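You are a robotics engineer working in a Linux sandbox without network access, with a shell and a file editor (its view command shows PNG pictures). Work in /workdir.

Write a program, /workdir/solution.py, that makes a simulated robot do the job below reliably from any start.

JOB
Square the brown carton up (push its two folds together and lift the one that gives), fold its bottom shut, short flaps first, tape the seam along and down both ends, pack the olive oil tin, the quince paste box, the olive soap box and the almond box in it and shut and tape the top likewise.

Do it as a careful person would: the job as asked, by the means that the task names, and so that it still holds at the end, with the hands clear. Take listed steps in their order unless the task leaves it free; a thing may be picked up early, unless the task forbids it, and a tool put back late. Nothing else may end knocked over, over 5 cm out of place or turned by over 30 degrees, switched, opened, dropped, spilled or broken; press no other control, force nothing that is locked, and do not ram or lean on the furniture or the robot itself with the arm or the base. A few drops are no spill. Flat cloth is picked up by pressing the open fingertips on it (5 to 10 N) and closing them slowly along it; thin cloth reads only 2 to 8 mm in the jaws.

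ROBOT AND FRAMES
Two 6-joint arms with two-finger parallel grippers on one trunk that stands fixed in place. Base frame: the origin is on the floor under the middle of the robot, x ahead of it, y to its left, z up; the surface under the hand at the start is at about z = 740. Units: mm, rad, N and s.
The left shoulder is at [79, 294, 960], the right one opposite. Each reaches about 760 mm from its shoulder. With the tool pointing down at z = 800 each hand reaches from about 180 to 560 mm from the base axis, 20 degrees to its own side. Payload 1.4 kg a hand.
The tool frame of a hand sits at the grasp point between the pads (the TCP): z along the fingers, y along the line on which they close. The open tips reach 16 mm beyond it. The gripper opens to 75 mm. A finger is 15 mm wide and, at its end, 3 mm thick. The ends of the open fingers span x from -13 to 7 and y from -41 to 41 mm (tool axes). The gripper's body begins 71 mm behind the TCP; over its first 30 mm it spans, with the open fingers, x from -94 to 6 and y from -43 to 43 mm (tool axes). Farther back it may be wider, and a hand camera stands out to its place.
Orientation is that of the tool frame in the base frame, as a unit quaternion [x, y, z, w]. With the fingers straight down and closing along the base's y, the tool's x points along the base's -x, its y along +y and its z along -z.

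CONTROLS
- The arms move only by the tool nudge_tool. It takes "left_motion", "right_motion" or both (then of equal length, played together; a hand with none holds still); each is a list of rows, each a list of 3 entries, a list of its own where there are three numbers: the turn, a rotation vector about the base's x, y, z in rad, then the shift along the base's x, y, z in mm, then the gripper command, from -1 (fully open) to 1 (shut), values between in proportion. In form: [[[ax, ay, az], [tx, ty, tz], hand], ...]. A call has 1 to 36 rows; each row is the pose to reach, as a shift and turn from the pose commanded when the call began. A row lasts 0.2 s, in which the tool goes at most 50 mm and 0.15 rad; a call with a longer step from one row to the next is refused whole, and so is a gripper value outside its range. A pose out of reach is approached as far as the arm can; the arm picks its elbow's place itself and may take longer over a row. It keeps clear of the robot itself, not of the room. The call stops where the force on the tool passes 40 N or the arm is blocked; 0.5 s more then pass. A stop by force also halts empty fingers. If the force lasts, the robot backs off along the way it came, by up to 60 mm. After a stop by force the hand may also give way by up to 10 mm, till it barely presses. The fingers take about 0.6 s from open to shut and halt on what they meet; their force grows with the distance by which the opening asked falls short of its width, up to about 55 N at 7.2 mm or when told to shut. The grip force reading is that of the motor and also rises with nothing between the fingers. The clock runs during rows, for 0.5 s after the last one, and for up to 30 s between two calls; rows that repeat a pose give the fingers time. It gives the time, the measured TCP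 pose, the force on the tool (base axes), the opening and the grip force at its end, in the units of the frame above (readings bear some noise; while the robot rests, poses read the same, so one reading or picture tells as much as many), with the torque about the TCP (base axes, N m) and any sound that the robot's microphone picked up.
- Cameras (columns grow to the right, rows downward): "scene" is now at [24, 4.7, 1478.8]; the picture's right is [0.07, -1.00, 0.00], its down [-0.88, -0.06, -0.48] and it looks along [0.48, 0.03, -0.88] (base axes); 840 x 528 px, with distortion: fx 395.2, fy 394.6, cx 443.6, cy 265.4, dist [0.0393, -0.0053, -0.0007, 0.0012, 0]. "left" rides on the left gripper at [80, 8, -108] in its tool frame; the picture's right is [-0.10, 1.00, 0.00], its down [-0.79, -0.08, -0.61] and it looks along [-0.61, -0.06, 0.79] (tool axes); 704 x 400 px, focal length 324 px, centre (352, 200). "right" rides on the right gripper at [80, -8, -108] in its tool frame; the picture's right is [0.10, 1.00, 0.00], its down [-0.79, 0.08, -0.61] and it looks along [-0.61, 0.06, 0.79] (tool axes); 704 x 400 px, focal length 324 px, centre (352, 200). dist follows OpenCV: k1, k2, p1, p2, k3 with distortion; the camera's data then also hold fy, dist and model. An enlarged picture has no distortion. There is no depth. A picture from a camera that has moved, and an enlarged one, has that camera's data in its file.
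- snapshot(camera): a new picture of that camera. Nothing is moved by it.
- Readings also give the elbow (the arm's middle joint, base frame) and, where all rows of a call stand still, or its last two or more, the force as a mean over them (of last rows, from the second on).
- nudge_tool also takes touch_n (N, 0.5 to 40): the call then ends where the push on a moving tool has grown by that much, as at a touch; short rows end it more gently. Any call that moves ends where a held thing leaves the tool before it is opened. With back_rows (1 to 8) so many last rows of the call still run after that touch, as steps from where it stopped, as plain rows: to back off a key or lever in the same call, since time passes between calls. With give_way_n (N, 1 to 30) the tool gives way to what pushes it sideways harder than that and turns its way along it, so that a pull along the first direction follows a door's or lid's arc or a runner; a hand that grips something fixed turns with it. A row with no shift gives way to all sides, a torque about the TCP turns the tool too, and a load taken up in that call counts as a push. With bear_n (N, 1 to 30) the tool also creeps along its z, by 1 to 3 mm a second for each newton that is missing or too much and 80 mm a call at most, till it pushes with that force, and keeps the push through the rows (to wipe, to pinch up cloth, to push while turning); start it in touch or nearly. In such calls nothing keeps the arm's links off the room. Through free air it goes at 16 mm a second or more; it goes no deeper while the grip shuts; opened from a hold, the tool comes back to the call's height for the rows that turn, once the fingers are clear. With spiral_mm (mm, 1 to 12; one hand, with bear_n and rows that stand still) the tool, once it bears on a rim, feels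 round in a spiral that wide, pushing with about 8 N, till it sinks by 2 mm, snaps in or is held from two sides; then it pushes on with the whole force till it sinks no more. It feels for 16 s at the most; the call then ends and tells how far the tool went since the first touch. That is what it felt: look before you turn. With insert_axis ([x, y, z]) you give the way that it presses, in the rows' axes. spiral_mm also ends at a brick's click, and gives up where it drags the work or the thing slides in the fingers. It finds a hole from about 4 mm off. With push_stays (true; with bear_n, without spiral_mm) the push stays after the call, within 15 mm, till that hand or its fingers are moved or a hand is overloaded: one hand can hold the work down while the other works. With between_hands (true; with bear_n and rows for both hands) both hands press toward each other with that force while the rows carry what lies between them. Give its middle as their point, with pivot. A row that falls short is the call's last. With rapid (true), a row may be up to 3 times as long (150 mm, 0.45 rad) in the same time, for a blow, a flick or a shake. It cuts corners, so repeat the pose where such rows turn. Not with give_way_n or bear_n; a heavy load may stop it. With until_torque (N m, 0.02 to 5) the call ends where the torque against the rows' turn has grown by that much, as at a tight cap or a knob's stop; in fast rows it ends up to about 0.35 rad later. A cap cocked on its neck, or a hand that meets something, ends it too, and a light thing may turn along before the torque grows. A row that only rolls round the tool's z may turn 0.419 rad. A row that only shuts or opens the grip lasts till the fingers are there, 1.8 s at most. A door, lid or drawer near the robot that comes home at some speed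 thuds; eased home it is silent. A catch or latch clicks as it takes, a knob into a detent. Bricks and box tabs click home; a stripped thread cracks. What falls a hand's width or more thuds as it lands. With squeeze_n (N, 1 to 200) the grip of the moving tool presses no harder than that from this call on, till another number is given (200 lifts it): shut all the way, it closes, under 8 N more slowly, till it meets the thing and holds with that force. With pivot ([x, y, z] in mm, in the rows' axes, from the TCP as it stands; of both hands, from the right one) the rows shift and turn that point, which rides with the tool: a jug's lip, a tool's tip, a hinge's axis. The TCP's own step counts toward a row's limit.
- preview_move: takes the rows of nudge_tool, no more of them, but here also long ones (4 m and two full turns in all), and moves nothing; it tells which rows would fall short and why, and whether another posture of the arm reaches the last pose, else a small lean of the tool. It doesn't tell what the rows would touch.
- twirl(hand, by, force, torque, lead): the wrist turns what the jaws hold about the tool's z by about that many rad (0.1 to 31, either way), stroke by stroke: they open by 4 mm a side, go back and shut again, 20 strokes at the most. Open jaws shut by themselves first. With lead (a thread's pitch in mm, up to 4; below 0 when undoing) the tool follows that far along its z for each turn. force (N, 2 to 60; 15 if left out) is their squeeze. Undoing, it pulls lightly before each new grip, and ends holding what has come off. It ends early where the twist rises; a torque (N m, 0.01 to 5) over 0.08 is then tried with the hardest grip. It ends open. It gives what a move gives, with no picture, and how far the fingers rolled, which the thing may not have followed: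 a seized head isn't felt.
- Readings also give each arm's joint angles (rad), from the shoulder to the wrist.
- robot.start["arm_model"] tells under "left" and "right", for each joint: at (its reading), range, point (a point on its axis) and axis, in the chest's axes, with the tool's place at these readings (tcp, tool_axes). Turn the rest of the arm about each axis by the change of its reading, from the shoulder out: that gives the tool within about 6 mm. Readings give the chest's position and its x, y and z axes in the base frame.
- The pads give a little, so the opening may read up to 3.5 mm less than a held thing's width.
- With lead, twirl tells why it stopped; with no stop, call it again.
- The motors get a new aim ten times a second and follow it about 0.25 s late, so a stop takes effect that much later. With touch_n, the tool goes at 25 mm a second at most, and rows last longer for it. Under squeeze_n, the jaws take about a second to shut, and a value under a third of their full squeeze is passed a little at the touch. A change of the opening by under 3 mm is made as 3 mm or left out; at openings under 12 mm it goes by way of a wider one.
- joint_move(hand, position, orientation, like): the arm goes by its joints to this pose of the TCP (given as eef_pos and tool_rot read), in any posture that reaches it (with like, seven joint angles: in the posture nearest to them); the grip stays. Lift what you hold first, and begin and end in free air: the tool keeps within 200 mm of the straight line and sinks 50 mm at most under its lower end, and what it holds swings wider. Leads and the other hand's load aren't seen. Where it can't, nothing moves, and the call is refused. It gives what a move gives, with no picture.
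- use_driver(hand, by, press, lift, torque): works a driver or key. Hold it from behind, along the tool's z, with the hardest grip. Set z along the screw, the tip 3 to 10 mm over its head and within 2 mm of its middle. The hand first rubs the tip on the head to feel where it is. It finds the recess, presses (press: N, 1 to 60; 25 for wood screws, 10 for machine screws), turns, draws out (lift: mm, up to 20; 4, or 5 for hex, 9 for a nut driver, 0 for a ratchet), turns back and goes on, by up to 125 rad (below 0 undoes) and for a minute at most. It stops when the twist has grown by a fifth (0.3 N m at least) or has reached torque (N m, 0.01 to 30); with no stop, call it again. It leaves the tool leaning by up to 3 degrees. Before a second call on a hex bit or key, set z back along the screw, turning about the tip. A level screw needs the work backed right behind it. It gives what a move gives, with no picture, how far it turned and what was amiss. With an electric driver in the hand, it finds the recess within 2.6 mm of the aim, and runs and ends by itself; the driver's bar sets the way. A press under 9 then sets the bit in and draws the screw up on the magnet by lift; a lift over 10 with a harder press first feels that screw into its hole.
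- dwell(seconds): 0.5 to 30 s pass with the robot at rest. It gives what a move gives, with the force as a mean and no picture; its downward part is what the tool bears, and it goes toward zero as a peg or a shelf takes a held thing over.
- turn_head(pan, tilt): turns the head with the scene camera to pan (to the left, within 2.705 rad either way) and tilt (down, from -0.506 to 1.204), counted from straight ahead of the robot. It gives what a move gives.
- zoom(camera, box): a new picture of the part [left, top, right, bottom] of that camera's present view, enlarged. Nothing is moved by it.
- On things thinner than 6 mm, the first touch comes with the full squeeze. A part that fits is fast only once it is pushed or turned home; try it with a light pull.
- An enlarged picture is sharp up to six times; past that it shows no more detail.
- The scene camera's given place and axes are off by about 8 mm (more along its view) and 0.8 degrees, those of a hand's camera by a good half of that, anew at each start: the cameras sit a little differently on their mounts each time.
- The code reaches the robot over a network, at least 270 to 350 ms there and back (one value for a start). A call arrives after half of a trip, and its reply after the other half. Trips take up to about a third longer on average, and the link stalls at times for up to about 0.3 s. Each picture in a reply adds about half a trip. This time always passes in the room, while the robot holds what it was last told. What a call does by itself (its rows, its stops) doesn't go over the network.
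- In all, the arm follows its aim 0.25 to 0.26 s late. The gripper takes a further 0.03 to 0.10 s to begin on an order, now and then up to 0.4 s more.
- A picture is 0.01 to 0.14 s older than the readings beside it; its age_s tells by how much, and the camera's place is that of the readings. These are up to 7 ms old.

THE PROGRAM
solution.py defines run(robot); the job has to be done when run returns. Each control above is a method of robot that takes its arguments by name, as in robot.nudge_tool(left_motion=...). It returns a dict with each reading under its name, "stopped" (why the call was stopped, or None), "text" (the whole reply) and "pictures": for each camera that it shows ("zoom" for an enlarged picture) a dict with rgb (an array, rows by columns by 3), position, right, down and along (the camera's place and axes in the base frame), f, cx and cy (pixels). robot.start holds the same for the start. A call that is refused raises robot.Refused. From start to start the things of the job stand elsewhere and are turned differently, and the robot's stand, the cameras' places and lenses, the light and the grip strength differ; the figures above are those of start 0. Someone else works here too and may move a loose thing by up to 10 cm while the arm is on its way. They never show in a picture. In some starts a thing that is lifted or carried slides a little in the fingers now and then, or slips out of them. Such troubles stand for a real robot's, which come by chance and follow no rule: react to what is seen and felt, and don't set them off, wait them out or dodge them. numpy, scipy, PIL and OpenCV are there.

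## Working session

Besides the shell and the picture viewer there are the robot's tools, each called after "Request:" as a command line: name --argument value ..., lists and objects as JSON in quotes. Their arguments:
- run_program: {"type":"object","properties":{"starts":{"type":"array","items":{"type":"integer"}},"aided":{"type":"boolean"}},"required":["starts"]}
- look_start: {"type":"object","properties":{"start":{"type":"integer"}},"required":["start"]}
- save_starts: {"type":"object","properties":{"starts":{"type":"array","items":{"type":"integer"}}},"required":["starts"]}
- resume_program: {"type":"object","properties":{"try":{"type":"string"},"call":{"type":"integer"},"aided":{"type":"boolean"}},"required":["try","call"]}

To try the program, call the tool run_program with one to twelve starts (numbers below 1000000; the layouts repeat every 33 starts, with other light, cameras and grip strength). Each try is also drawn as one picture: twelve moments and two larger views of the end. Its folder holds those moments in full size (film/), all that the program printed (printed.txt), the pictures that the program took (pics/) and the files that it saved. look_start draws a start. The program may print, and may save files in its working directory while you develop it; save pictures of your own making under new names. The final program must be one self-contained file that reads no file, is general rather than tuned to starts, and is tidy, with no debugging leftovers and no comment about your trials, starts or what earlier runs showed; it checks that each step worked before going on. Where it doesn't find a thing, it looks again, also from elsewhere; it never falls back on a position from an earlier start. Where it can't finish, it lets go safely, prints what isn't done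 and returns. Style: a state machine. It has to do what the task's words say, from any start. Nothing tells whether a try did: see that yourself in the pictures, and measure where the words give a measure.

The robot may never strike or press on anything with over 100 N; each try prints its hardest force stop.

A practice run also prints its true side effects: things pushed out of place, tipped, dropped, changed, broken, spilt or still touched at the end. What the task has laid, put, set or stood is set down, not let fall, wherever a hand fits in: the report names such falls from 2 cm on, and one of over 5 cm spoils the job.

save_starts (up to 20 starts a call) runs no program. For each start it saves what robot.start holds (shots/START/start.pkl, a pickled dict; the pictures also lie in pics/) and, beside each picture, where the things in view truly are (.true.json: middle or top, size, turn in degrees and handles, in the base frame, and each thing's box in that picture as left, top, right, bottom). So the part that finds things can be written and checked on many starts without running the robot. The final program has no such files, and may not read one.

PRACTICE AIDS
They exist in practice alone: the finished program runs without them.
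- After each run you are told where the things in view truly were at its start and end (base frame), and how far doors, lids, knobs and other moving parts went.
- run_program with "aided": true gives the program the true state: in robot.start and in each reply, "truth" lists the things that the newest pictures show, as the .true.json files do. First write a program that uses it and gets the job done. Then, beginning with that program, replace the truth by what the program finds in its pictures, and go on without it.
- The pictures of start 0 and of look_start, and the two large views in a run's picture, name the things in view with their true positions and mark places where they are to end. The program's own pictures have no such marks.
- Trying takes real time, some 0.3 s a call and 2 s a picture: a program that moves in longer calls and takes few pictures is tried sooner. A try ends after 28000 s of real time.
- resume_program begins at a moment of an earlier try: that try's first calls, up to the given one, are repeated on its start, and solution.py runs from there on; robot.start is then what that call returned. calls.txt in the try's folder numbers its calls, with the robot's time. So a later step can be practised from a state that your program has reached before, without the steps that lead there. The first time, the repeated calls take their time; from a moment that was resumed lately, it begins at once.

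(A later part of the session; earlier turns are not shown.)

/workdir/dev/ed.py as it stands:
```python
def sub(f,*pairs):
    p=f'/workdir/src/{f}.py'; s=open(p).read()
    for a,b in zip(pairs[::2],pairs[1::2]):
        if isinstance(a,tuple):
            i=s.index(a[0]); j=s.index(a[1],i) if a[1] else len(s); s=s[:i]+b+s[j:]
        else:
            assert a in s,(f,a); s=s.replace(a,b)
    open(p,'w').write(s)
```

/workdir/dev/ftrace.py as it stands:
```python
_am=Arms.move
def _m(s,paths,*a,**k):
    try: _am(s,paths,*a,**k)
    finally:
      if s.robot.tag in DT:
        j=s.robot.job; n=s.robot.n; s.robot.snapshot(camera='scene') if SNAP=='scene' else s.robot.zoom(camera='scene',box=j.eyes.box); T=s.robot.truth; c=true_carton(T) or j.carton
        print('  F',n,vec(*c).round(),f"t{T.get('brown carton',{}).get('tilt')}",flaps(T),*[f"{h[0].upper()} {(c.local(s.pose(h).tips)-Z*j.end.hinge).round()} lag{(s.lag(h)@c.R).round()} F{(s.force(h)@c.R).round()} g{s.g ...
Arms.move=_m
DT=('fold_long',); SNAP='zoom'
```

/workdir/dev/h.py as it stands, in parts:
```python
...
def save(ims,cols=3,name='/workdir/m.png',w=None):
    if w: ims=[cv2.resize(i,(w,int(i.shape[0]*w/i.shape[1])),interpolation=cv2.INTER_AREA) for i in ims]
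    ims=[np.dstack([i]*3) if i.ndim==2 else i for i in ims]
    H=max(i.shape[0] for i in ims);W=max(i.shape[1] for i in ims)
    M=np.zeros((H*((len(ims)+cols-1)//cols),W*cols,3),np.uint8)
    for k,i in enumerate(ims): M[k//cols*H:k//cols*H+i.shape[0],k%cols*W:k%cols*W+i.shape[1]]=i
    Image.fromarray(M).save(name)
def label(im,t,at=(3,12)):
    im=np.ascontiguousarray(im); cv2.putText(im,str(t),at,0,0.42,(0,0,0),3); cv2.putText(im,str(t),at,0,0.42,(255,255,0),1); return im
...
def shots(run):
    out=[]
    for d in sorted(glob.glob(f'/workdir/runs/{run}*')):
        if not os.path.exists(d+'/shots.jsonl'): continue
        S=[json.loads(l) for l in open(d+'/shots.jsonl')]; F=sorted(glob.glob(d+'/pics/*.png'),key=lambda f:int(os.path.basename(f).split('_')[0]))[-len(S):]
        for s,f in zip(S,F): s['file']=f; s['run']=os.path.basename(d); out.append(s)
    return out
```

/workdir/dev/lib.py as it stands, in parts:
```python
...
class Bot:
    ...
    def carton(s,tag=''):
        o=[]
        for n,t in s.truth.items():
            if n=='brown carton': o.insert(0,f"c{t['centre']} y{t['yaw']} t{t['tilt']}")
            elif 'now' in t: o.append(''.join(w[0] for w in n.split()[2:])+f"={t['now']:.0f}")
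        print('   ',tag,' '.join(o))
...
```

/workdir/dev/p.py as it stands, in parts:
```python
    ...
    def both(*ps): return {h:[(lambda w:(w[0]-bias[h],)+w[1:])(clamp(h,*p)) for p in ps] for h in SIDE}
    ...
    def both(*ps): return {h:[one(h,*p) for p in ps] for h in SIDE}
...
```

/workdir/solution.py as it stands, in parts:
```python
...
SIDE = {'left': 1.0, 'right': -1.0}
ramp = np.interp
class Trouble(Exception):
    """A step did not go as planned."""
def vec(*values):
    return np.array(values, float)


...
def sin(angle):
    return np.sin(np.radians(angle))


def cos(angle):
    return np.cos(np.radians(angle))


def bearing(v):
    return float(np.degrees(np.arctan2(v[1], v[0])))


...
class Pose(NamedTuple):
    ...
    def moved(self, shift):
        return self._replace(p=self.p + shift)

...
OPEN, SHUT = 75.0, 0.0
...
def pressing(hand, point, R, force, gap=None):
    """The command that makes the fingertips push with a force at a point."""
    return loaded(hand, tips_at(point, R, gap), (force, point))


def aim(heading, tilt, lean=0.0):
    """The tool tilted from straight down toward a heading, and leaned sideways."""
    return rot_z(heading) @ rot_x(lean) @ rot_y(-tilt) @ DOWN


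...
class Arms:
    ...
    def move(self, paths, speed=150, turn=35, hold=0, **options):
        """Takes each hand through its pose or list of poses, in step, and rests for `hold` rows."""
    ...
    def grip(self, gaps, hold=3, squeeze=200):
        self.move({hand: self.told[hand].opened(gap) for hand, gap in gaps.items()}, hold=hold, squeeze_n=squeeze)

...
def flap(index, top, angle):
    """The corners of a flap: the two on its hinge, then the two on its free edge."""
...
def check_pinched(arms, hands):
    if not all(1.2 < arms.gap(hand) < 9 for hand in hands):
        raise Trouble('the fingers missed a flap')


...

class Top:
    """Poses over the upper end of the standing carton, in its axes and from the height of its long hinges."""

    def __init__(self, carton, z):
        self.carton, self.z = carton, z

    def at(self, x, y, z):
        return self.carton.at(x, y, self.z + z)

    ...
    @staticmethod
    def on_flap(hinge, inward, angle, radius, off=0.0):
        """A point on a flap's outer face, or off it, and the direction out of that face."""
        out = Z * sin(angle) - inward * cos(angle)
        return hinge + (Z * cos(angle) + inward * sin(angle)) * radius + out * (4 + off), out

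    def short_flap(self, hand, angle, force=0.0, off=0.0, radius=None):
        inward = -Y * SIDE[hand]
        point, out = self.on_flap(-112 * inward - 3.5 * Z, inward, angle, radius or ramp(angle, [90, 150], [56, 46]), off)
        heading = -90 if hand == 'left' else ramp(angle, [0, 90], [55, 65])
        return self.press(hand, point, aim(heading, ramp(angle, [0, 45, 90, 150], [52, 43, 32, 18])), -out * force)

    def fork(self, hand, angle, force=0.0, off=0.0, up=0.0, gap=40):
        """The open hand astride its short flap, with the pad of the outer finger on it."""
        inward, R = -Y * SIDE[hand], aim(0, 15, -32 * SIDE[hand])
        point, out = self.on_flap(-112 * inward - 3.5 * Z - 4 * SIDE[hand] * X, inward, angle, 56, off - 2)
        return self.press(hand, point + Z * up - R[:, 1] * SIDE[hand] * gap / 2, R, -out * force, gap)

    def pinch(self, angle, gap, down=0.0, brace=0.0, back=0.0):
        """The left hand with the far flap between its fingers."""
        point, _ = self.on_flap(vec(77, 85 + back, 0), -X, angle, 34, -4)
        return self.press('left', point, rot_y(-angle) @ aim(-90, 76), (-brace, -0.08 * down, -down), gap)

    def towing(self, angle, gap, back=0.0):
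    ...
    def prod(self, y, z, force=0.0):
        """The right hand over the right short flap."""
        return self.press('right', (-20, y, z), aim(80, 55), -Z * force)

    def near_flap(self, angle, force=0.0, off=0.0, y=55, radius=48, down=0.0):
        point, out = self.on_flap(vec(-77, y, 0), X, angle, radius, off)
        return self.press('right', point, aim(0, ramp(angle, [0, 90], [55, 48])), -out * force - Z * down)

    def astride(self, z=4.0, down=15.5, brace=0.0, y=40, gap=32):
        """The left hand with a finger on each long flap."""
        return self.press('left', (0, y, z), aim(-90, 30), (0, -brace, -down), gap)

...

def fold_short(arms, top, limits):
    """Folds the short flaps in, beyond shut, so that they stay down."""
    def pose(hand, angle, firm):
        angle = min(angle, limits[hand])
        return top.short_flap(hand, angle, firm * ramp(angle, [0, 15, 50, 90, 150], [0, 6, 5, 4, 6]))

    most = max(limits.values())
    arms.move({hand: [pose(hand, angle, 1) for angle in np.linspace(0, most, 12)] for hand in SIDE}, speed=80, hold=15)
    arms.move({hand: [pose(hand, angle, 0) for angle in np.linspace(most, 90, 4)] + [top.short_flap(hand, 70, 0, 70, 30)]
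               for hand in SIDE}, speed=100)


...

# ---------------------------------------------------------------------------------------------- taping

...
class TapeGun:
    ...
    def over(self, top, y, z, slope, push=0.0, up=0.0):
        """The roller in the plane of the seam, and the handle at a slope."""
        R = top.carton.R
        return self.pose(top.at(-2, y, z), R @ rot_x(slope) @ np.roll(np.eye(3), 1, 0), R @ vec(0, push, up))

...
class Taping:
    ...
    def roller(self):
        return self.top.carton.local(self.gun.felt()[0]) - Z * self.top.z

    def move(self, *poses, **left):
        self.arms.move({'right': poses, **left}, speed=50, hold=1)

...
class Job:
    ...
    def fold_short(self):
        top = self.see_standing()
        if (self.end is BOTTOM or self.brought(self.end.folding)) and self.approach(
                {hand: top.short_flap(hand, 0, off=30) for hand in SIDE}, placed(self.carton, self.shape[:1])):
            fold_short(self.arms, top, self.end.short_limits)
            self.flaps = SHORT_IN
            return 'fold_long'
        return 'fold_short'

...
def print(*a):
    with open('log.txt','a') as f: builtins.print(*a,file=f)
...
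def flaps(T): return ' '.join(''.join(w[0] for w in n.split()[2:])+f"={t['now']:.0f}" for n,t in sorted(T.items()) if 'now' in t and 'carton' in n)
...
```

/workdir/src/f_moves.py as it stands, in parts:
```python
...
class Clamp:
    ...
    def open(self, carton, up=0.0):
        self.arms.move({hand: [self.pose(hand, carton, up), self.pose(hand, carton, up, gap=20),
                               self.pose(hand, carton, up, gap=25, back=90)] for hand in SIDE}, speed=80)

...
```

Request:
resume_program --try "130_start52" --call 353 --aided true

```text
start 52: the program ran to its end; ended at 929 s after 28 calls; force stops 0; side effects: parcel soap was dropped, not set down; olive soap box was let fall 14 cm into its place; picture: runs/141_start52/film.png
truly, at the start (base frame, mm): brown carton middle [442.0, -222.0, 742.0], turned -10.0 degrees; olive oil tin middle [370.0, 86.0, 759.0], turned 179.0 degrees; brown carton inside top [434.0, -266.0, 818.0], turned -10.0 degrees; quince paste box middle [456.0, 183.0, 756.0], turned 2.0 degrees; olive soap box middle [496.0, 20.0, 755.0], turned 129.0 degrees; almond box middle [610.0, 126.0, 759.0], turned 71.0 degrees; brown carton left wall middle [408.0, -216.0, 748.0], turned to 2.0 degrees (shut 90.0, open 0.0); brown carton left top flap middle [422.0, -132.0, 748.0], turned to 0.0 degrees (shut 90.0, open 0.0); brown carton left bottom flap middle [393.0, -299.0, 748.0], turned to 0.0 degrees (shut 90.0, open 0.0); brown carton front top flap middle [458.0, -134.0, 742.0], turned to 0.0 degrees (shut 90.0, open 0.0); brown carton front bottom flap middle [427.0, -309.0, 742.0], turned to 0.0 degrees (shut 90.0, open 0.0); brown carton back wall middle [590.0, -248.0, 751.0], turned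 to 178.0 degrees (shut 90.0, open 0.0); brown carton back top flap middle [605.0, -160.0, 751.0], turned to 0.0 degrees (shut 90.0, open 0.0); brown carton back bottom flap middle [574.0, -335.0, 751.0], turned to 0.0 degrees (shut 90.0, open 0.0); spindle block middle [400.0, 788.0, 755.0], turned -90.0 degrees
truly, at the end (base frame, mm): brown carton middle [555.0, -74.0, 792.0], turned -84.0 degrees; quince paste box middle [523.0, -94.0, 762.0], turned -79.0 degrees; olive soap box middle [464.0, -105.0, 800.0], turned 94.0 degrees; almond box middle [527.0, -91.0, 797.0], turned -84.0 degrees; green tape gun middle [541.0, -503.0, 769.0], turned 26.0 degrees; spindle block middle [400.0, 788.0, 755.0], turned -90.0 degrees; steel press disc middle [560.0, 796.0, 806.0], turned 0.0 degrees
truly, parts that move: brown carton left wall turns from 90 (shut) to 0 (open) degrees: 2 at the start, 2 to 87.6 on the way, 87.6 at the end; brown carton left top flap turns from 90 (shut) to 0 (open) degrees: 0 at the start, 0 to 25 on the way, 11.4 at the end; brown carton left bottom flap turns from 90 (shut) to 0 (open) degrees: 0 at the start, 0 to 89.9 on the way, 89.8 at the end; brown carton front top flap turns from 90 (shut) to 0 (open) degrees: 0 at the start, -7.1 to 0 on the way, 0 at the end; brown carton front bottom flap turns from 90 (shut) to 0 (open) degrees: 0 at the start, 0 to 90.3 on the way, 90.1 at the end; brown carton back wall turns from 90 (shut) to 0 (open) degrees: 178 at the start, 92.4 to 178 on the way, 92.4 at the end; brown carton back top flap turns from 90 (shut) to 0 (open) degrees: 0 at the start, -1.5 to 2.8 on the way, 1 at the end; brown carton back bottom flap turns from 90 (shut) to 0 (open) degrees: 0 at the start, 0 to 90.1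 on the way, 90.1 at the end
```

```bash
cd /workdir; ./ft 141 60 's/[lrbf]bf=-*[0-9]* //g'; ./sh 141 4 420 358-377
```

```text
== 141_start52
[353 t0] fold_short
 F 354 [475 -63 6] rtf=-0 L [-94 592 152] lag[-1 1 1] F[2 1 1] R [-248 -471 152] lag[-1 -0 -0] F[1 -0 1]
 carton [475 -63 6] err [0.8 -2.2 1.4] g0.83 rtf=-0 
 F 357 [475 -63 6] btf=1 ftf=0 ltf=0 rtf=-0 L [-3 148 56] lag[0 -4 -4] F[-2 1 -1] R [4 -152 55] lag[-0 3 -3] F[-1 0 1]
 F 360 [475 -63 6] btf=1 ftf=0 ltf=0 rtf=-0 L [-4 118 56] lag[2 -4 -4] F[-0 1 0] R [2 -119 47] lag[1 0 5] F[3 -2 1]
 F 362 [475 -63 6] btf=1 ftf=0 ltf=12 rtf=18 L [-6 95 59] lag[-0 -14 0] F[-4 5 -1] R [-1 -98 55] lag[-9 17 -3] F[-3 -4 1]
 F 364 [475 -63 6] btf=1 ftf=0 ltf=18 rtf=29 L [-5 91 48] lag[-3 -20 -1] F[-3 7 2] R [-2 -86 50] lag[-10 15 -8] F[-4 -3 2]
 F 366 [475 -63 6] btf=1 ftf=0 ltf=22 rtf=41 L [-4 92 33] lag[-5 -26 0] F[-4 8 1] R [-3 -76 43] lag[-11 10 -12] F[-3 -2 2]
 F 368 [475 -63 6] btf=1 ftf=0 ltf=14 rtf=53 L [-7 101 12] lag[-3 -37 6] F[-5 10 1] R [-3 -67 34] lag[-10 5 -16] F[-4 -3 3]
 F 370 [477 -73 6] btf=1 ftf=0 ltf=16 rtf=74 L [-10 103 3] lag[-1 -30 -1] F[-1 8 3] R [-3 -58 17] lag[-10 7 -13] F[-3 -3 2]
 F 372 [477 -73 6] btf=1 ftf=0 ltf=20 rtf=87 L [-10 102 -1] lag[-1 -28 -11] F[-5 10 4] R [-2 -56 6] lag[-9 4 -14] F[-4 -2 3]
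 F 374 [477 -73 6] btf=1 ftf=0 ltf=23 rtf=102 L [-9 102 -1] lag[-3 -22 -25] F[-2 7 9] R [-2 -56 -8] lag[-9 -1 -15] F[-3 -1 4]
 F 376 [477 -73 6] btf=1 ftf=0 ltf=25 rtf=106 L [-8 102 -3] lag[-5 -11 -38] F[-2 7 12] R [-2 -59 -12] lag[-9 -7 -21] F[-4 -1 6]
 F 378 [479 -82 6] btf=1 ftf=0 ltf=11 rtf=59 L [-2 124 72] lag[-2 2 4] F[2 -3 -0] R [-1 -91 68] lag[1 -1 8] F[-1 0 -2]
[379 t922] fold_long
 [478.7 -82 6 ] 
Done.
```

View /workdir/m.png

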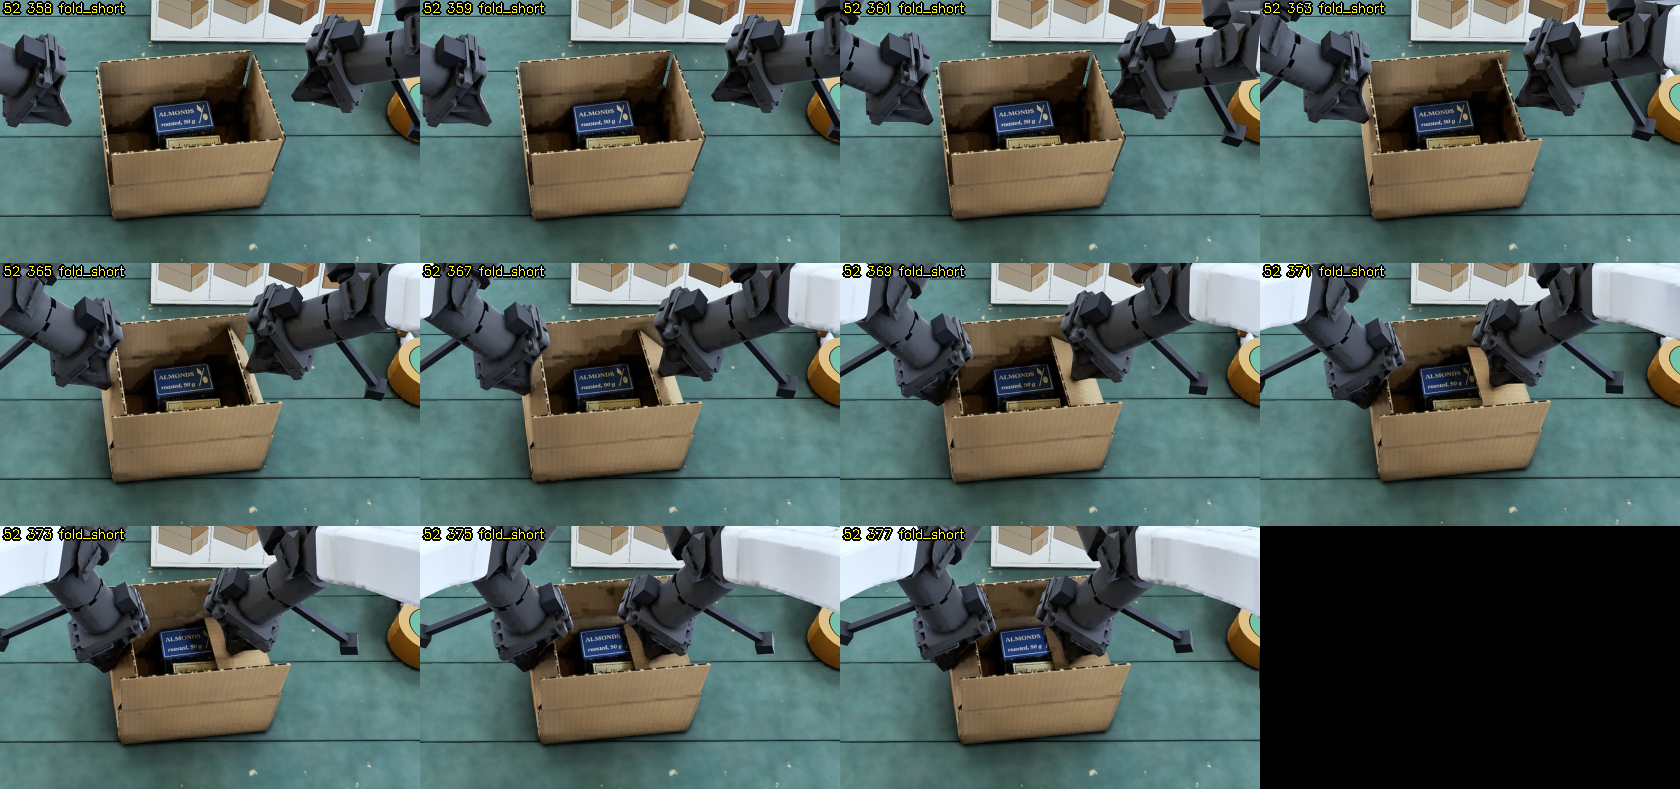

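```bash
cd /workdir; python3 - <<'E'
import sys; sys.path.insert(0,'dev')
from h import *
ims=[]
for s in shots('141'):
    if s['n'] in (361,363,365,367,369,373):
        im=np.array(Image.open(s['file']).convert('RGB'))[60:440,0:400]; im=(255*(im/255)**0.7).astype(np.uint8); ims.append(label(cv2.resize(im,None,fx=1.4,fy=1.4),str(s['n'])))
save(ims,3)
E
grep -h "^ *\[.*fold_short\|^ *\[.*fold_long" -A3 runs/130_start5[1279]/log.txt | head -0; for s in 51 57 59; do grep -o "brown carton [a-z]* [a-z]* flap turns[^;]*" runs/130_start$s/*.txt | head -0; done
```

```text
(no output)
```

View /workdir/m.png

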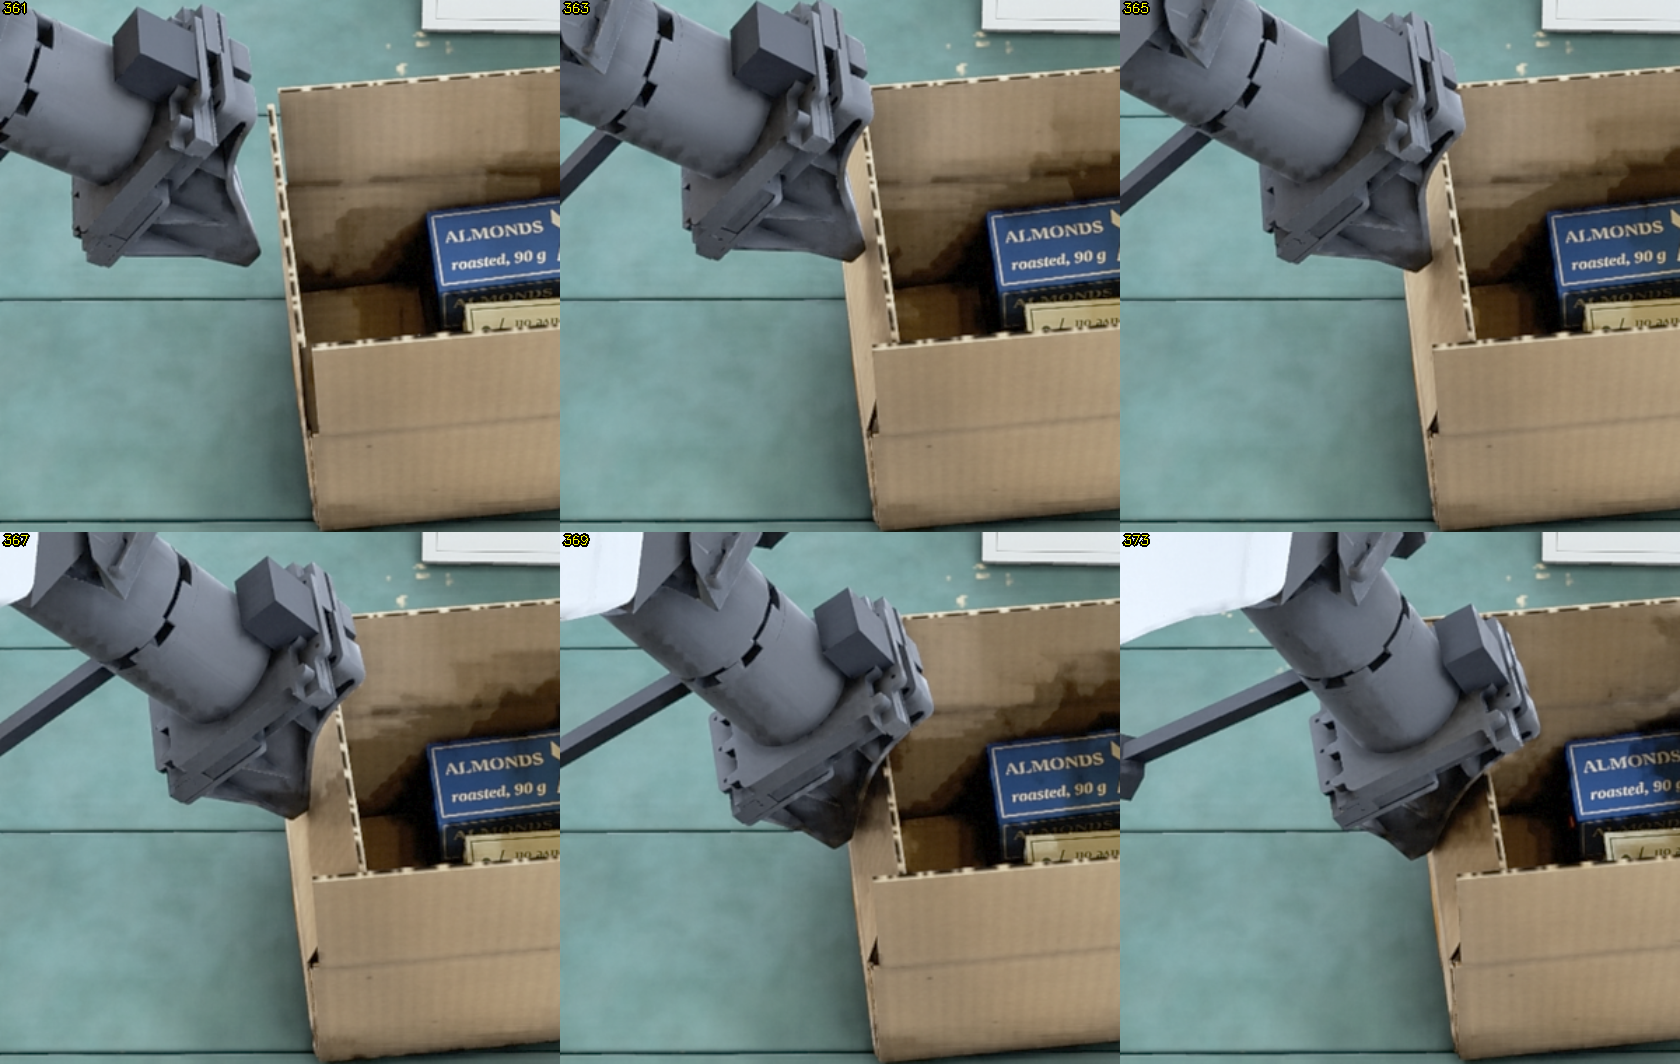

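```bash
cd /workdir/dev; cp -r ../src ../src_bak16; python3 - <<'E'
from ed import sub
sub('f_moves',
('class Top:','    def fork('),
'''def on_flap(hinge, inward, angle, radius, off=0.0):
    """A point on a flap's outer face, or off it, and the direction out of that face."""
    out = Z * sin(angle) - inward * cos(angle)
    return hinge + (Z * cos(angle) + inward * sin(angle)) * radius + out * (4 + off), out


class Top:
    """Poses over the upper end of the standing carton, in its axes and from the height of its long hinges."""

    def __init__(self, carton, z):
        self.carton, self.z = carton, z

    def at(self, x, y, z):
        return self.carton.at(x, y, self.z + z)

    def local(self, point):
        return self.carton.local(point) - Z * self.z

    def press(self, hand, point, R, force=(0, 0, 0), gap=SHUT):
        return pressing(hand, self.at(*point), self.carton.R @ R, self.carton.R @ force, gap)

''',
'self.on_flap(-112 * inward - 3.5 * Z - 4','on_flap(-112 * inward - 3.5 * Z - 4',
'self.on_flap(vec(77, 85','on_flap(vec(77, 85',
('    def near_flap(','    def astride'),'',
'self.top.carton.local(self.gun.felt()[0]) - Z * self.top.z','self.top.local(self.gun.felt()[0])',
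('def fold_short(','# ---------------------------------------------------------------------------------------------- taping'),
'''class Fold:
    """A fingertip that folds a flap over. Where the flap lags, it pushes harder and keeps from sliding to the hinge.

    The tables give the distance from the hinge, the hand's tilt and heading, and the force, at some angles of the flap.
    """

    def __init__(self, arms, top, hand, hinge, inward, **tables):
        self.arms, self.top, self.hand, self.hinge, self.inward = arms, top, hand, hinge, inward
        self.tables, self.further, self.harder = tables, 0.0, 0.0

    def value(self, name, angle):
        return ramp(angle, *zip(*self.tables[name].items()))

    def pose(self, angle, firm=0.0, off=0.0, further=0.0):
        radius = self.value('radius', angle) + self.further * firm + further
        point, _ = on_flap(self.hinge, self.inward, angle, radius, off)
        _, out = on_flap(self.hinge, self.inward, angle - ramp(angle, [0, 20, 45, 80], [0, 16, 16, 0]), radius)
        R = aim(self.value('heading', angle), self.value('tilt', angle))
        return self.top.press(self.hand, point, R, -out * firm * (self.value('force', angle) + self.harder))

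    def felt(self):
        """The flap's angle, and the fingertip's distance from the hinge."""
        lever = self.top.local(self.arms.pose(self.hand).tips) - self.hinge
        return 94 - bearing((lever @ self.inward, lever[2])), np.hypot(lever @ self.inward, lever[2])

    def follows(self, angle):
        felt, radius = self.felt()
        self.further = np.clip(self.further + 0.7 * (self.value('radius', angle) - radius), -12, 22)
        self.harder = min(self.harder + 1.3 * (felt < angle - 8), 6)
        return felt >= angle - 8

    def check(self, least):
        felt, radius = self.felt()
        if not (least < felt < 185 and radius > 22):
            raise Trouble('the fingertip slid off a flap')


def short_fold(arms, top, hand):
    inward = -Y * SIDE[hand]
    return Fold(arms, top, hand, -112 * inward - 3.5 * Z, inward, radius={90: 56, 150: 46},
                heading={0: -90} if hand == 'left' else {0: 55, 90: 65}, tilt={0: 52, 45: 43, 90: 32, 150: 18},
                force={15: 6, 50: 5, 90: 4, 150: 6})


def near_fold(arms, top):
    return Fold(arms, top, 'right', vec(-77, 52, 0), X, radius={0: 50}, heading={0: 0}, tilt={0: 55, 90: 48},
                force={0: 0, 18: 13, 35: 11, 50: 9, 65: 8, 90: 9})


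def fold_over(arms, folds, angles, brace=None):
    """Takes the flaps through some angles, waiting for them at each."""
    for angle in angles:
        for _ in range(4):
            poses = {fold.hand: fold.pose(angle, 1) for fold in folds}
            arms.move({**poses, 'left': brace(angle)} if brace else poses, speed=60, hold=1)
            if all([fold.follows(angle) for fold in folds]):
                break


def fold_short(arms, top, start, limits):
    """Folds the short flaps in, beyond shut, so that they stay down."""
    folds = {hand: short_fold(arms, top, hand) for hand in SIDE}

    def path(hand, first, last, firm):
        return [folds[hand].pose(min(angle, limits[hand]), firm) for angle in np.linspace(first, last, 6)]

    arms.move({hand: fold.pose(start) for hand, fold in folds.items()}, speed=80)
    fold_over(arms, folds.values(), range(start + 14, 80, 13))
    arms.move({hand: path(hand, 85, 152, 1) for hand in SIDE}, speed=80, hold=15)
    for fold in folds.values():
        fold.check(85)
    arms.move({hand: path(hand, 152, 90, 0) + [folds[hand].pose(70, 0, 70, -26)] for hand in SIDE}, speed=100)


def fold_long(arms, top):
    """Rolls the far flap down with the left hand and pushes the near one over with the right, creasing both."""
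    def brace(angle):
        return top.pinch(ramp(angle, [52, 76], [84, 55]), SHUT, ramp(angle, [52, 76], [8, 5]),
                         ramp(angle, [0, 15, 20, 65, 90], [0, 10, 10, 5, 0]))

    near = near_fold(arms, top)
    arms.move({'left': top.pinch(0, 50), 'right': top.prod(-62, 20)}, speed=80, hold=1)
    arms.grip({'left': SHUT}, hold=4, squeeze=40)
    check_pinched(arms, ['left'])
    arms.move({'left': top.pinch(0, SHUT, 7), 'right': top.prod(-62, -12, 2)}, speed=80, hold=1)
    arms.move({'left': [top.pinch(angle, SHUT, 7) for angle in np.linspace(12, 84, 7)] + [top.pinch(84, SHUT, 8)]},
              speed=80, turn=29, hold=1)
    way = [near.pose(0, 0, off, up).moved(top.carton.R @ Y * y) for off, y, up in ((0, -115, 90), (50, -75, 80), (35, -35, 20))]
    arms.move({'right': [top.prod(-70, 60), *way, near.pose(0, 0, 25)]}, hold=1)
    arms.move({'left': [brace(angle) for angle in (0, 5, 10)], 'right': [near.pose(angle, 1) for angle in (0, 5, 10)]}, speed=60)
    fold_over(arms, [near], (18, 28, 40, 52, 64, 76, 88), brace)
    arms.move({'right': near.pose(94, 1)}, hold=10)
    near.check(75)
    arms.move({'left': top.pinch(46, SHUT, 1), 'right': [near.pose(90), near.pose(60, off=5), near.pose(45, off=55)]}, speed=100)
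    arms.move({'left': top.pinch(46, 30)}, hold=3, squeeze_n=200)
    arms.move({'left': top.pinch(46, 30, back=60)})


''')
sub('g_job','{hand: top.short_flap(hand, 0, off=30) for hand in SIDE}','{hand: short_fold(self.arms, top, hand).pose(0, off=30) for hand in SIDE}',
'fold_short(self.arms, top, self.end.short_limits)','fold_short(self.arms, top, max(self.flaps[2] - 5, 0), self.end.short_limits)')
E
cd ..; cat >> dev/ftrace.py <<'E'
_ff=Fold.follows
def _f(s,a):
    r=_ff(s,a); print('     ',s.hand,a,vec(*s.felt()).round(),round(s.further),round(s.harder,1)); return r
Fold.follows=_f
DT=('fold_short','fold_long')
E
FIX=0 ./dv take_gun 130_start52 353; cat dev/ftrace.py >> solution.py
```

```text
(no output)
```

Request:
resume_program --try "130_start52" --call 353 --aided true

```text
start 52: the program ran to its end; ended at 1004 s after 72 calls; force stops 0; side effects: parcel soap was dropped, not set down; olive soap box was let fall 14 cm into its place; picture: runs/142_start52/film.png
truly, at the start (base frame, mm): brown carton middle [442.0, -222.0, 742.0], turned -10.0 degrees; olive oil tin middle [370.0, 86.0, 759.0], turned 179.0 degrees; brown carton inside top [434.0, -266.0, 818.0], turned -10.0 degrees; quince paste box middle [456.0, 183.0, 756.0], turned 2.0 degrees; olive soap box middle [496.0, 20.0, 755.0], turned 129.0 degrees; almond box middle [610.0, 126.0, 759.0], turned 71.0 degrees; brown carton left wall middle [408.0, -216.0, 748.0], turned to 2.0 degrees (shut 90.0, open 0.0); brown carton left top flap middle [422.0, -132.0, 748.0], turned to 0.0 degrees (shut 90.0, open 0.0); brown carton left bottom flap middle [393.0, -299.0, 748.0], turned to 0.0 degrees (shut 90.0, open 0.0); brown carton front top flap middle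 [458.0, -134.0, 742.0], turned to 0.0 degrees (shut 90.0, open 0.0); brown carton front bottom flap middle [427.0, -309.0, 742.0], turned to 0.0 degrees (shut 90.0, open 0.0); brown carton back wall middle [590.0, -248.0, 751.0], turned to 178.0 degrees (shut 90.0, open 0.0); brown carton back top flap middle [605.0, -160.0, 751.0], turned to 0.0 degrees (shut 90.0, open 0.0); brown carton back bottom flap middle [574.0, -335.0, 751.0], turned to 0.0 degrees (shut 90.0, open 0.0); spindle block middle [400.0, 788.0, 755.0], turned -90.0 degrees
truly, at the end (base frame, mm): brown carton middle [555.0, -56.0, 792.0], turned -85.0 degrees; olive oil tin middle [436.0, -83.0, 766.0], turned 97.0 degrees; quince paste box middle [522.0, -75.0, 762.0], turned -80.0 degrees; olive soap box middle [463.0, -85.0, 800.0], turned 93.0 degrees; almond box middle [527.0, -72.0, 797.0], turned -85.0 degrees; green tape gun middle [541.0, -503.0, 769.0], turned 26.0 degrees; spindle block middle [400.0, 788.0, 755.0], turned -90.0 degrees; steel press disc middle [560.0, 796.0, 806.0], turned 0.0 degrees
truly, parts that move: brown carton left wall turns from 90 (shut) to 0 (open) degrees: 2 at the start, 2 to 87.7 on the way, 87.7 at the end; brown carton left top flap turns from 90 (shut) to 0 (open) degrees: 0 at the start, 0 to 163.6 on the way, 96.6 at the end; brown carton left bottom flap turns from 90 (shut) to 0 (open) degrees: 0 at the start, 0 to 89.8 on the way, 89.7 at the end; brown carton front top flap turns from 90 (shut) to 0 (open) degrees: 0 at the start, -3.8 to 79.6 on the way, 45.5 at the end; brown carton front bottom flap turns from 90 (shut) to 0 (open) degrees: 0 at the start, 0 to 90.1 on the way, 90 at the end; brown carton back wall turns from 90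 (shut) to 0 (open) degrees: 178 at the start, 92.3 to 178 on the way, 92.3 at the end; brown carton back top flap turns from 90 (shut) to 0 (open) degrees: 0 at the start, 0 to 90.3 on the way, 51.3 at the end; brown carton back bottom flap turns from 90 (shut) to 0 (open) degrees: 0 at the start, 0 to 90.1 on the way, 90 at the end
```

```bash
cd /workdir; ./ft 142 80 's/[lrbf]bf=-*[0-9]* //g; s/lag\[[^]]*\] //g'
```

```text
== 142_start52
[353 t0] fold_short
 F 354 [475 -63 6] rtf=-0 L [-94 592 152] F[2 1 1] R [-248 -471 152] F[1 -0 1]
 carton [475 -63 6] err [0.8 -2.2 1.4] g0.83 rtf=-0 
 F 357 [475 -63 6] btf=1 ftf=0 ltf=0 rtf=-0 L [-2 148 57] F[-1 0 -0] R [4 -152 55] F[-2 0 1]
 F 360 [475 -63 6] btf=1 ftf=0 ltf=0 rtf=-0 L [-5 118 56] F[-2 1 0] R [2 -119 47] F[-0 -1 -0]
 F 362 [475 -63 6] btf=1 ftf=0 ltf=15 rtf=21 L [-2 90 67] F[-2 5 0] R [-0 -93 57] F[-0 -4 0]
 left 14 [20 73] -12 0.0
 right 14 [24 64] -5 0.0
 F 364 [475 -63 6] btf=1 ftf=0 ltf=21 rtf=31 L [-2 88 49] F[-3 7 2] R [-1 -82 53] F[-2 -4 2]
 left 27 [26 56] -12 0.0
 right 27 [34 66] -12 0.0
 F 366 [475 -63 6] btf=1 ftf=0 ltf=28 rtf=42 L [-1 84 41] F[-1 6 2] R [-1 -72 46] F[-3 -2 4]
 left 40 [34 52] -9 0.0
 right 40 [45 65] -12 0.0
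 F 368 [475 -63 6] btf=1 ftf=0 ltf=42 rtf=54 L [-1 75 35] F[-4 5 4] R [-1 -64 37] F[-2 -2 4]
 left 53 [46 52] -6 0.0
 right 53 [55 64] -12 0.0
 F 370 [475 -63 6] btf=1 ftf=0 ltf=54 rtf=66 L [-1 68 28] F[-3 6 4] R [-1 -60 26] F[-0 0 4]
 left 66 [56 52] -3 1.3
 right 66 [65 62] -12 0.0
 F 372 [475 -63 6] btf=1 ftf=0 ltf=58 rtf=66 L [-1 66 26] F[-3 6 6] R [-1 -59 26] F[-2 0 4]
 left 66 [60 53] -1 1.3
 right 66 [66 63] -12 0.0
 F 374 [475 -63 6] btf=1 ftf=0 ltf=78 rtf=78 L [-1 61 15] F[-3 4 6] R [-0 -59 14] F[-2 0 3]
 left 79 [73 52] 2 1.3
 right 79 [76 58] -12 0.0
 F 376 [475 -63 6] btf=1 ftf=0 ltf=164 rtf=106 L [-9 81 -43] F[-3 -6 3] R [0 -63 -11] F[-3 2 4]
 F 378 [475 -63 6] btf=1 ftf=0 ltf=97 rtf=62 L [-1 104 73] F[3 -2 0] R [2 -110 69] F[-1 -0 -1]
[379 t930] fold_long
 F 380 [475 -63 6] L [-91 594 153] F[2 1 1] R [-245 -472 151] F[1 -1 0]
 carton [475 -63 6] err [0.8 -1.9 0.6] g0.89 
 F 383 [475 -63 6] btf=1 ftf=0 ltf=97 rtf=62 L [78 151 39] F[1 2 0] g49.6 R [-17 -67 50] F[1 -1 1]
 F 386 [475 -63 6] btf=1 ftf=0 ltf=97 rtf=64 L [73 85 37] F[-3 2 0] g49.6 R [-16 -66 27] F[0 -0 2]
 F 388 [476 -63 6] btf=1 ftf=-4 ltf=97 rtf=64 L [73 85 39] F[-2 1 1] g3.1 R [-17 -66 27] F[-0 -1 1]
 F 390 [476 -63 6] btf=1 ftf=-4 ltf=97 rtf=100 L [72 85 36] F[1 1 8] g3.1 R [-15 -64 -3] F[1 -1 4]
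 F 392 [478 -63 4] btf=1 ftf=79 ltf=101 rtf=100 L [33 85 17] F[-5 6 17] g2.7 R [-16 -64 -4] F[-0 0 4]
 F 394 [478 -63 4] btf=1 ftf=79 ltf=103 rtf=89 L [33 85 17] F[-4 6 16] g2.7 R [-114 42 50] F[-1 -4 0]
 F 396 [478 -63 4] btf=13 ftf=80 ltf=104 rtf=89 L [30 82 17] F[2 7 16] g2.7 R [-69 50 63] F[-7 -2 1]
 F 398 [478 -63 4] btf=25 ftf=80 ltf=104 rtf=89 L [27 82 16] F[4 7 15] g3.1 R [-50 52 74] F[-7 0 0]
 right 18 [28 81] -12 0.0
 F 400 [478 -63 4] btf=32 ftf=80 ltf=104 rtf=89 L [28 82 16] F[3 7 16] g3.1 R [-42 52 69] F[-7 -1 4]
 right 28 [35 80] -12 0.0
 F 402 [478 -63 4] btf=39 ftf=80 ltf=105 rtf=89 L [28 82 16] F[4 7 15] g3.1 R [-36 53 63] F[-5 -1 5]
 right 40 [40 79] -12 0.0
 F 404 [478 -63 4] btf=46 ftf=80 ltf=105 rtf=89 L [30 82 18] F[1 6 16] g3.1 R [-31 53 57] F[-3 -1 6]
 right 52 [46 77] -12 0.0
 F 406 [478 -63 4] btf=55 ftf=70 ltf=97 rtf=89 L [34 83 24] F[4 4 5] g2.7 R [-29 54 45] F[-3 -1 6]
 right 64 [54 70] -12 1.3
 F 408 [478 -63 4] btf=57 ftf=70 ltf=97 rtf=89 L [34 83 23] F[3 4 8] g2.7 R [-30 54 42] F[-0 1 6]
 right 64 [55 67] -12 2.6
 F 410 [478 -63 4] btf=59 ftf=70 ltf=97 rtf=89 L [34 83 23] F[4 3 7] g2.7 R [-30 53 40] F[-1 1 7]
 right 64 [57 66] -12 2.6
 F 412 [478 -63 4] btf=74 ftf=56 ltf=97 rtf=89 L [40 83 31] F[2 2 5] g2.7 R [-35 53 23] F[1 -0 8]
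 right 76 [68 52] -12 2.6
 F 414 [478 -63 4] btf=90 ftf=55 ltf=97 rtf=90 L [42 84 31] F[-0 2 6] g2.7 R [-42 50 8] F[0 -1 11]
 right 88 [83 41] -6 2.6
 F 416 [478 -63 4] btf=90 ftf=55 ltf=97 rtf=90 L [42 84 31] F[-0 1 5] g2.7 R [-38 52 8] F[-1 -0 13]
 F 418 [478 -63 4] btf=51 ftf=46 ltf=97 rtf=89 L [47 84 36] F[-3 3 3] g2.7 R [-86 48 76] F[2 1 -1]
 F 420 [478 -63 4] btf=51 ftf=46 ltf=97 rtf=89 L [46 86 30] F[-2 1 1] g29.9 R [-87 48 76] F[2 1 -0]
 F 422 [479 -63 5] btf=51 ftf=46 ltf=97 rtf=89 L [47 145 20] F[1 -1 -2] g29.9 R [-86 49 76] F[1 1 -0]
[423 t997] take_gun
 [478.6 -62.7 5 ] 
Done.
```

```bash
cd /workdir/dev; python3 - <<'E'
from ed import sub
sub('f_moves',
'''        point, _ = on_flap(self.hinge, self.inward, angle, radius, off)
        _, out = on_flap(self.hinge, self.inward, angle - ramp(angle, [0, 20, 45, 80], [0, 16, 16, 0]), radius)
        R = aim(self.value('heading', angle), self.value('tilt', angle))
        return self.top.press(self.hand, point, R, -out * firm * (self.value('force', angle) + self.harder))
''','''        point, out = on_flap(self.hinge, self.inward, angle, radius, off)
        force = Z * ramp(angle, [0, 25, 45, 80], [0, 1.2, 1.2, 0]) - out * (self.value('force', angle) + self.harder)
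        return self.top.press(self.hand, point, aim(self.value('heading', angle), self.value('tilt', angle)), force * firm)
''',
"radius={0: 50}","radius={0: 55}","force={0: 0, 18: 13, 35: 11, 50: 9, 65: 8, 90: 9}","force={0: 0, 15: 10, 35: 10, 65: 8, 90: 9}",
"- radius), -12, 22)","- radius), -15, 22)")
E
cd ..; FIX=0 ./dv take_gun 130_start53 94; cat dev/ftrace.py >> solution.py
```

```text
(no output)
```

Request:
resume_program --try "130_start53" --call 94 --aided true

```text
start 53: the program ran to its end; ended at 335 s after 72 calls; force stops 0; side effects: none; picture: runs/143_start53/film.png
truly, at the start (base frame, mm): brown carton middle [451.0, -89.0, 742.0], turned -108.0 degrees; olive oil tin middle [436.0, 326.0, 759.0], turned 39.0 degrees; brown carton inside top [408.0, -75.0, 818.0], turned -108.0 degrees; quince paste box middle [487.0, 105.0, 756.0], turned 17.0 degrees; olive soap box middle [334.0, 181.0, 755.0], turned 107.0 degrees; almond box middle [703.0, 215.0, 759.0], turned -68.0 degrees; brown carton front bottom flap middle [366.0, -62.0, 742.0], turned to 0.0 degrees (shut 90.0, open 0.0); brown carton left bottom flap middle [380.0, -30.0, 748.0], turned to 0.0 degrees (shut 90.0, open 0.0); brown carton back bottom flap middle [321.0, -205.0, 751.0], turned to 0.0 degrees (shut 90.0, open 0.0); brown carton left wall middle [461.0, -55.0, 748.0], turned to 2.0 degrees (shut 90.0, open 0.0); brown carton back wall middle [405.0, -232.0, 751.0], turned to 178.0 degrees (shut 90.0, open 0.0); brown carton left top flap middle [542.0, -81.0, 748.0], turned to 0.0 degrees (shut 90.0, open 0.0); brown carton front top flap middle [535.0, -116.0, 742.0], turned to 0.0 degrees (shut 90.0, open 0.0); brown carton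 back top flap middle [490.0, -259.0, 751.0], turned to 0.0 degrees (shut 90.0, open 0.0)
truly, at the end (base frame, mm): brown carton middle [406.0, -63.0, 866.0], turned -82.0 degrees; olive oil tin middle [436.0, 326.0, 759.0], turned 39.0 degrees; brown carton inside top [482.0, -53.0, 911.0], turned -82.0 degrees; quince paste box middle [441.0, 441.0, 756.0], turned 1.0 degrees; olive soap box middle [332.0, 253.0, 755.0], turned 180.0 degrees; almond box middle [556.0, 368.0, 759.0], turned -52.0 degrees; green tape gun middle [458.0, -526.0, 769.0], turned 15.0 degrees
truly, parts that move: brown carton front bottom flap turns from 90 (shut) to 0 (open) degrees: 0 at the start, -2.5 to 90.4 on the way, 50.4 at the end; brown carton left bottom flap turns from 90 (shut) to 0 (open) degrees: 0 at the start, 0 to 163.3 on the way, 95.8 at the end; brown carton back bottom flap turns from 90 (shut) to 0 (open) degrees: 0 at the start, -2.6 to 80.9 on the way, 46.3 at the end; brown carton left wall turns from 90 (shut) to 0 (open) degrees: 2 at the start, 2 to 135 on the way, 87.5 at the end; brown carton back wall turns from 90 (shut) to 0 (open) degrees: 178 at the start, 45 to 178 on the way, 92.5 at the end; brown carton left top flap turns from 90 (shut) to 0 (open) degrees: 0 at the start, 0 to 0 on the way, -0 at the end; brown carton front top flap turns from 90 (shut) to 0 (open) degrees: 0 at the start, -1.4 to 8.4 on the way, 0 at the end; brown carton back top flap turns from 90 (shut) to 0 (open) degrees: 0 at the start, 0 to 3.8 on the way, 1.5 at the end
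```

```bash
cd /workdir; ./ft 143 80 's/[lrbf]tf=-*[0-9]* //g; s/lag\[[^]]*\] //g'; FIX=0 ./dv take_gun 130_start50 124; cat dev/ftrace.py >> solution.py
```

```text
== 143_start53
[94 t0] fold_short
 F 95 [477 -69 9] L [-64 602 79] F[3 0 1] R [-273 -451 78] F[2 -2 1]
 carton [477 -69 9] err [2.6 -2.4 -1.5] g0.85 
 F 98 [477 -69 9] bbf=-2 fbf=-2 lbf=34 rbf=34 L [5 146 53] F[-3 2 -2] R [-5 -150 53] F[-2 -0 -1]
 F 101 [477 -69 9] bbf=-2 fbf=-2 lbf=34 rbf=34 L [3 92 52] F[-6 3 -2] R [-1 -95 51] F[-3 -0 -1]
 F 103 [476 -68 9] bbf=-2 fbf=-2 lbf=42 rbf=44 L [-1 68 43] F[-2 3 -0] R [-7 -71 41] F[-4 -1 0]
 left 39 [45 61] -4 0.0
 right 39 [49 63] -5 0.0
 F 105 [476 -68 9] bbf=-2 fbf=-2 lbf=51 rbf=53 L [-1 62 36] F[-2 3 2] R [-7 -65 33] F[-1 -1 2]
 left 52 [53 61] -7 0.0
 right 52 [59 63] -10 0.0
 F 107 [477 -68 9] bbf=-2 fbf=-2 lbf=61 rbf=61 L [-1 57 29] F[-2 3 3] R [-6 -65 23] F[-4 -0 2]
 left 65 [62 60] -10 0.0
 right 65 [66 57] -10 0.0
 F 109 [479 -68 9] bbf=-2 fbf=-2 lbf=65 rbf=67 L [0 57 25] F[-4 2 5] R [-5 -64 17] F[-2 0 5]
 left 78 [65 59] -12 1.3
 right 78 [72 55] -10 0.0
 F 111 [479 -68 9] bbf=-2 fbf=-2 lbf=65 rbf=67 L [0 57 24] F[-3 2 6] R [-5 -64 17] F[-3 -0 4]
 left 78 [66 58] -14 2.6
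 right 78 [72 55] -9 0.0
 F 113 [479 -68 9] bbf=-2 fbf=-2 lbf=70 rbf=67 L [1 57 20] F[-0 1 6] R [-5 -64 17] F[-4 -0 4]
 left 78 [69 57] -14 3.9
 right 78 [72 55] -9 0.0
 F 115 [479 -68 9] bbf=-2 fbf=-2 lbf=73 rbf=68 L [1 56 18] F[1 -1 8] R [-6 -64 17] F[-4 -0 4]
 left 78 [72 56] -15 3.9
 right 78 [73 55] -8 0.0
 F 117 [476 -55 8] bbf=-2 fbf=-2 lbf=163 rbf=138 L [-5 89 -36] F[-2 -5 3] R [6 -101 -23] F[-2 5 4]
 F 119 [476 -57 8] bbf=-1 fbf=-1 lbf=96 rbf=90 L [2 95 68] F[-1 0 -2] R [0 -123 69] F[2 -0 -1]
[120 t264] fold_long
 F 121 [476 -57 8] L [-75 589 78] F[2 1 2] R [-266 -468 77] F[1 -1 0]
 carton [476 -57 8] err [1 -3.2 -1.8] g0.91 
 F 124 [476 -57 8] bbf=-1 fbf=-1 lbf=96 rbf=90 L [81 146 37] F[-2 1 1] g50.2 R [-22 -66 49] F[-1 0 1]
 F 127 [476 -57 8] bbf=-1 fbf=-1 lbf=96 rbf=90 L [78 82 37] F[-3 2 0] g50.2 R [-21 -66 24] F[0 -1 1]
 F 129 [477 -58 7] bbf=-2 fbf=-1 lbf=96 rbf=81 L [77 83 38] F[-1 1 1] g2.9 R [-22 -66 24] F[-0 -0 1]
 F 131 [477 -58 7] bbf=-2 fbf=-1 lbf=96 rbf=101 L [78 83 36] F[-1 1 8] g2.9 R [-21 -67 -9] F[-0 1 2]
 F 133 [481 -57 7] bbf=80 fbf=-1 lbf=97 rbf=101 L [40 82 10] F[-1 3 11] g2.9 R [-25 -67 -9] F[0 -0 3]
 F 135 [481 -57 7] bbf=81 fbf=-1 lbf=98 rbf=90 L [40 82 10] F[-1 2 11] g2.9 R [-113 46 52] F[-1 -2 -0]
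 F 137 [478 -58 6] bbf=81 fbf=6 lbf=100 rbf=90 L [36 81 9] F[5 3 11] g2.9 R [-63 48 65] F[-6 -4 -2]
 F 139 [478 -58 6] bbf=81 fbf=14 lbf=101 rbf=90 L [34 80 9] F[6 3 12] g2.9 R [-52 48 64] F[-8 -2 0]
 right 18 [27 69] -10 0.0
 F 141 [478 -58 6] bbf=81 fbf=19 lbf=101 rbf=90 L [35 80 9] F[5 4 12] g2.9 R [-46 48 62] F[-5 -1 3]
 right 28 [32 70] -15 0.0
 F 143 [477 -58 6] bbf=81 fbf=27 lbf=102 rbf=90 L [36 81 9] F[4 3 12] g2.9 R [-37 48 57] F[-4 -1 6]
 right 40 [40 70] -15 0.0
 F 145 [477 -58 6] bbf=81 fbf=32 lbf=102 rbf=90 L [36 81 10] F[3 3 12] g2.9 R [-36 48 45] F[-5 -2 6]
 right 52 [47 62] -15 0.0
 F 147 [478 -59 6] bbf=70 fbf=39 lbf=98 rbf=90 L [38 82 16] F[2 3 6] g2.9 R [-35 51 36] F[-4 -0 8]
 right 64 [54 56] -15 1.3
 F 149 [478 -59 6] bbf=70 fbf=42 lbf=97 rbf=89 L [38 82 16] F[1 3 6] g2.9 R [-36 51 32] F[-3 -1 7]
 right 64 [57 54] -14 1.3
 F 151 [479 -58 6] bbf=56 fbf=51 lbf=97 rbf=89 L [44 82 24] F[0 3 5] g2.9 R [-36 50 22] F[-3 0 10]
 right 76 [67 49] -10 2.6
 F 153 [479 -58 6] bbf=56 fbf=59 lbf=97 rbf=89 L [44 82 25] F[1 3 5] g2.9 R [-33 50 17] F[-2 -0 8]
 right 76 [74 50] -7 2.6
 F 155 [479 -58 6] bbf=55 fbf=82 lbf=96 rbf=89 L [45 82 25] F[-3 3 6] g2.9 R [-30 50 1] F[1 -1 8]
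 right 88 [93 49] -3 2.6
 F 157 [479 -58 6] bbf=55 fbf=90 lbf=96 rbf=91 L [45 82 25] F[-1 2 4] g2.9 R [-33 49 -5] F[-0 -0 10]
 F 159 [482 -58 7] bbf=46 fbf=50 lbf=96 rbf=89 L [51 81 30] F[-0 0 1] g2.9 R [-85 50 73] F[0 0 -2]
 F 161 [480 -59 7] bbf=46 fbf=50 lbf=96 rbf=89 L [51 83 25] F[0 1 -0] g29.9 R [-82 50 73] F[1 0 -1]
 F 163 [482 -52 8] bbf=46 fbf=50 lbf=96 rbf=89 L [53 135 21] F[3 -4 -3] g29.9 R [-84 46 73] F[1 -1 -1]
[164 t328] take_gun
 [482 -52.3 8 ] 
Done.
```

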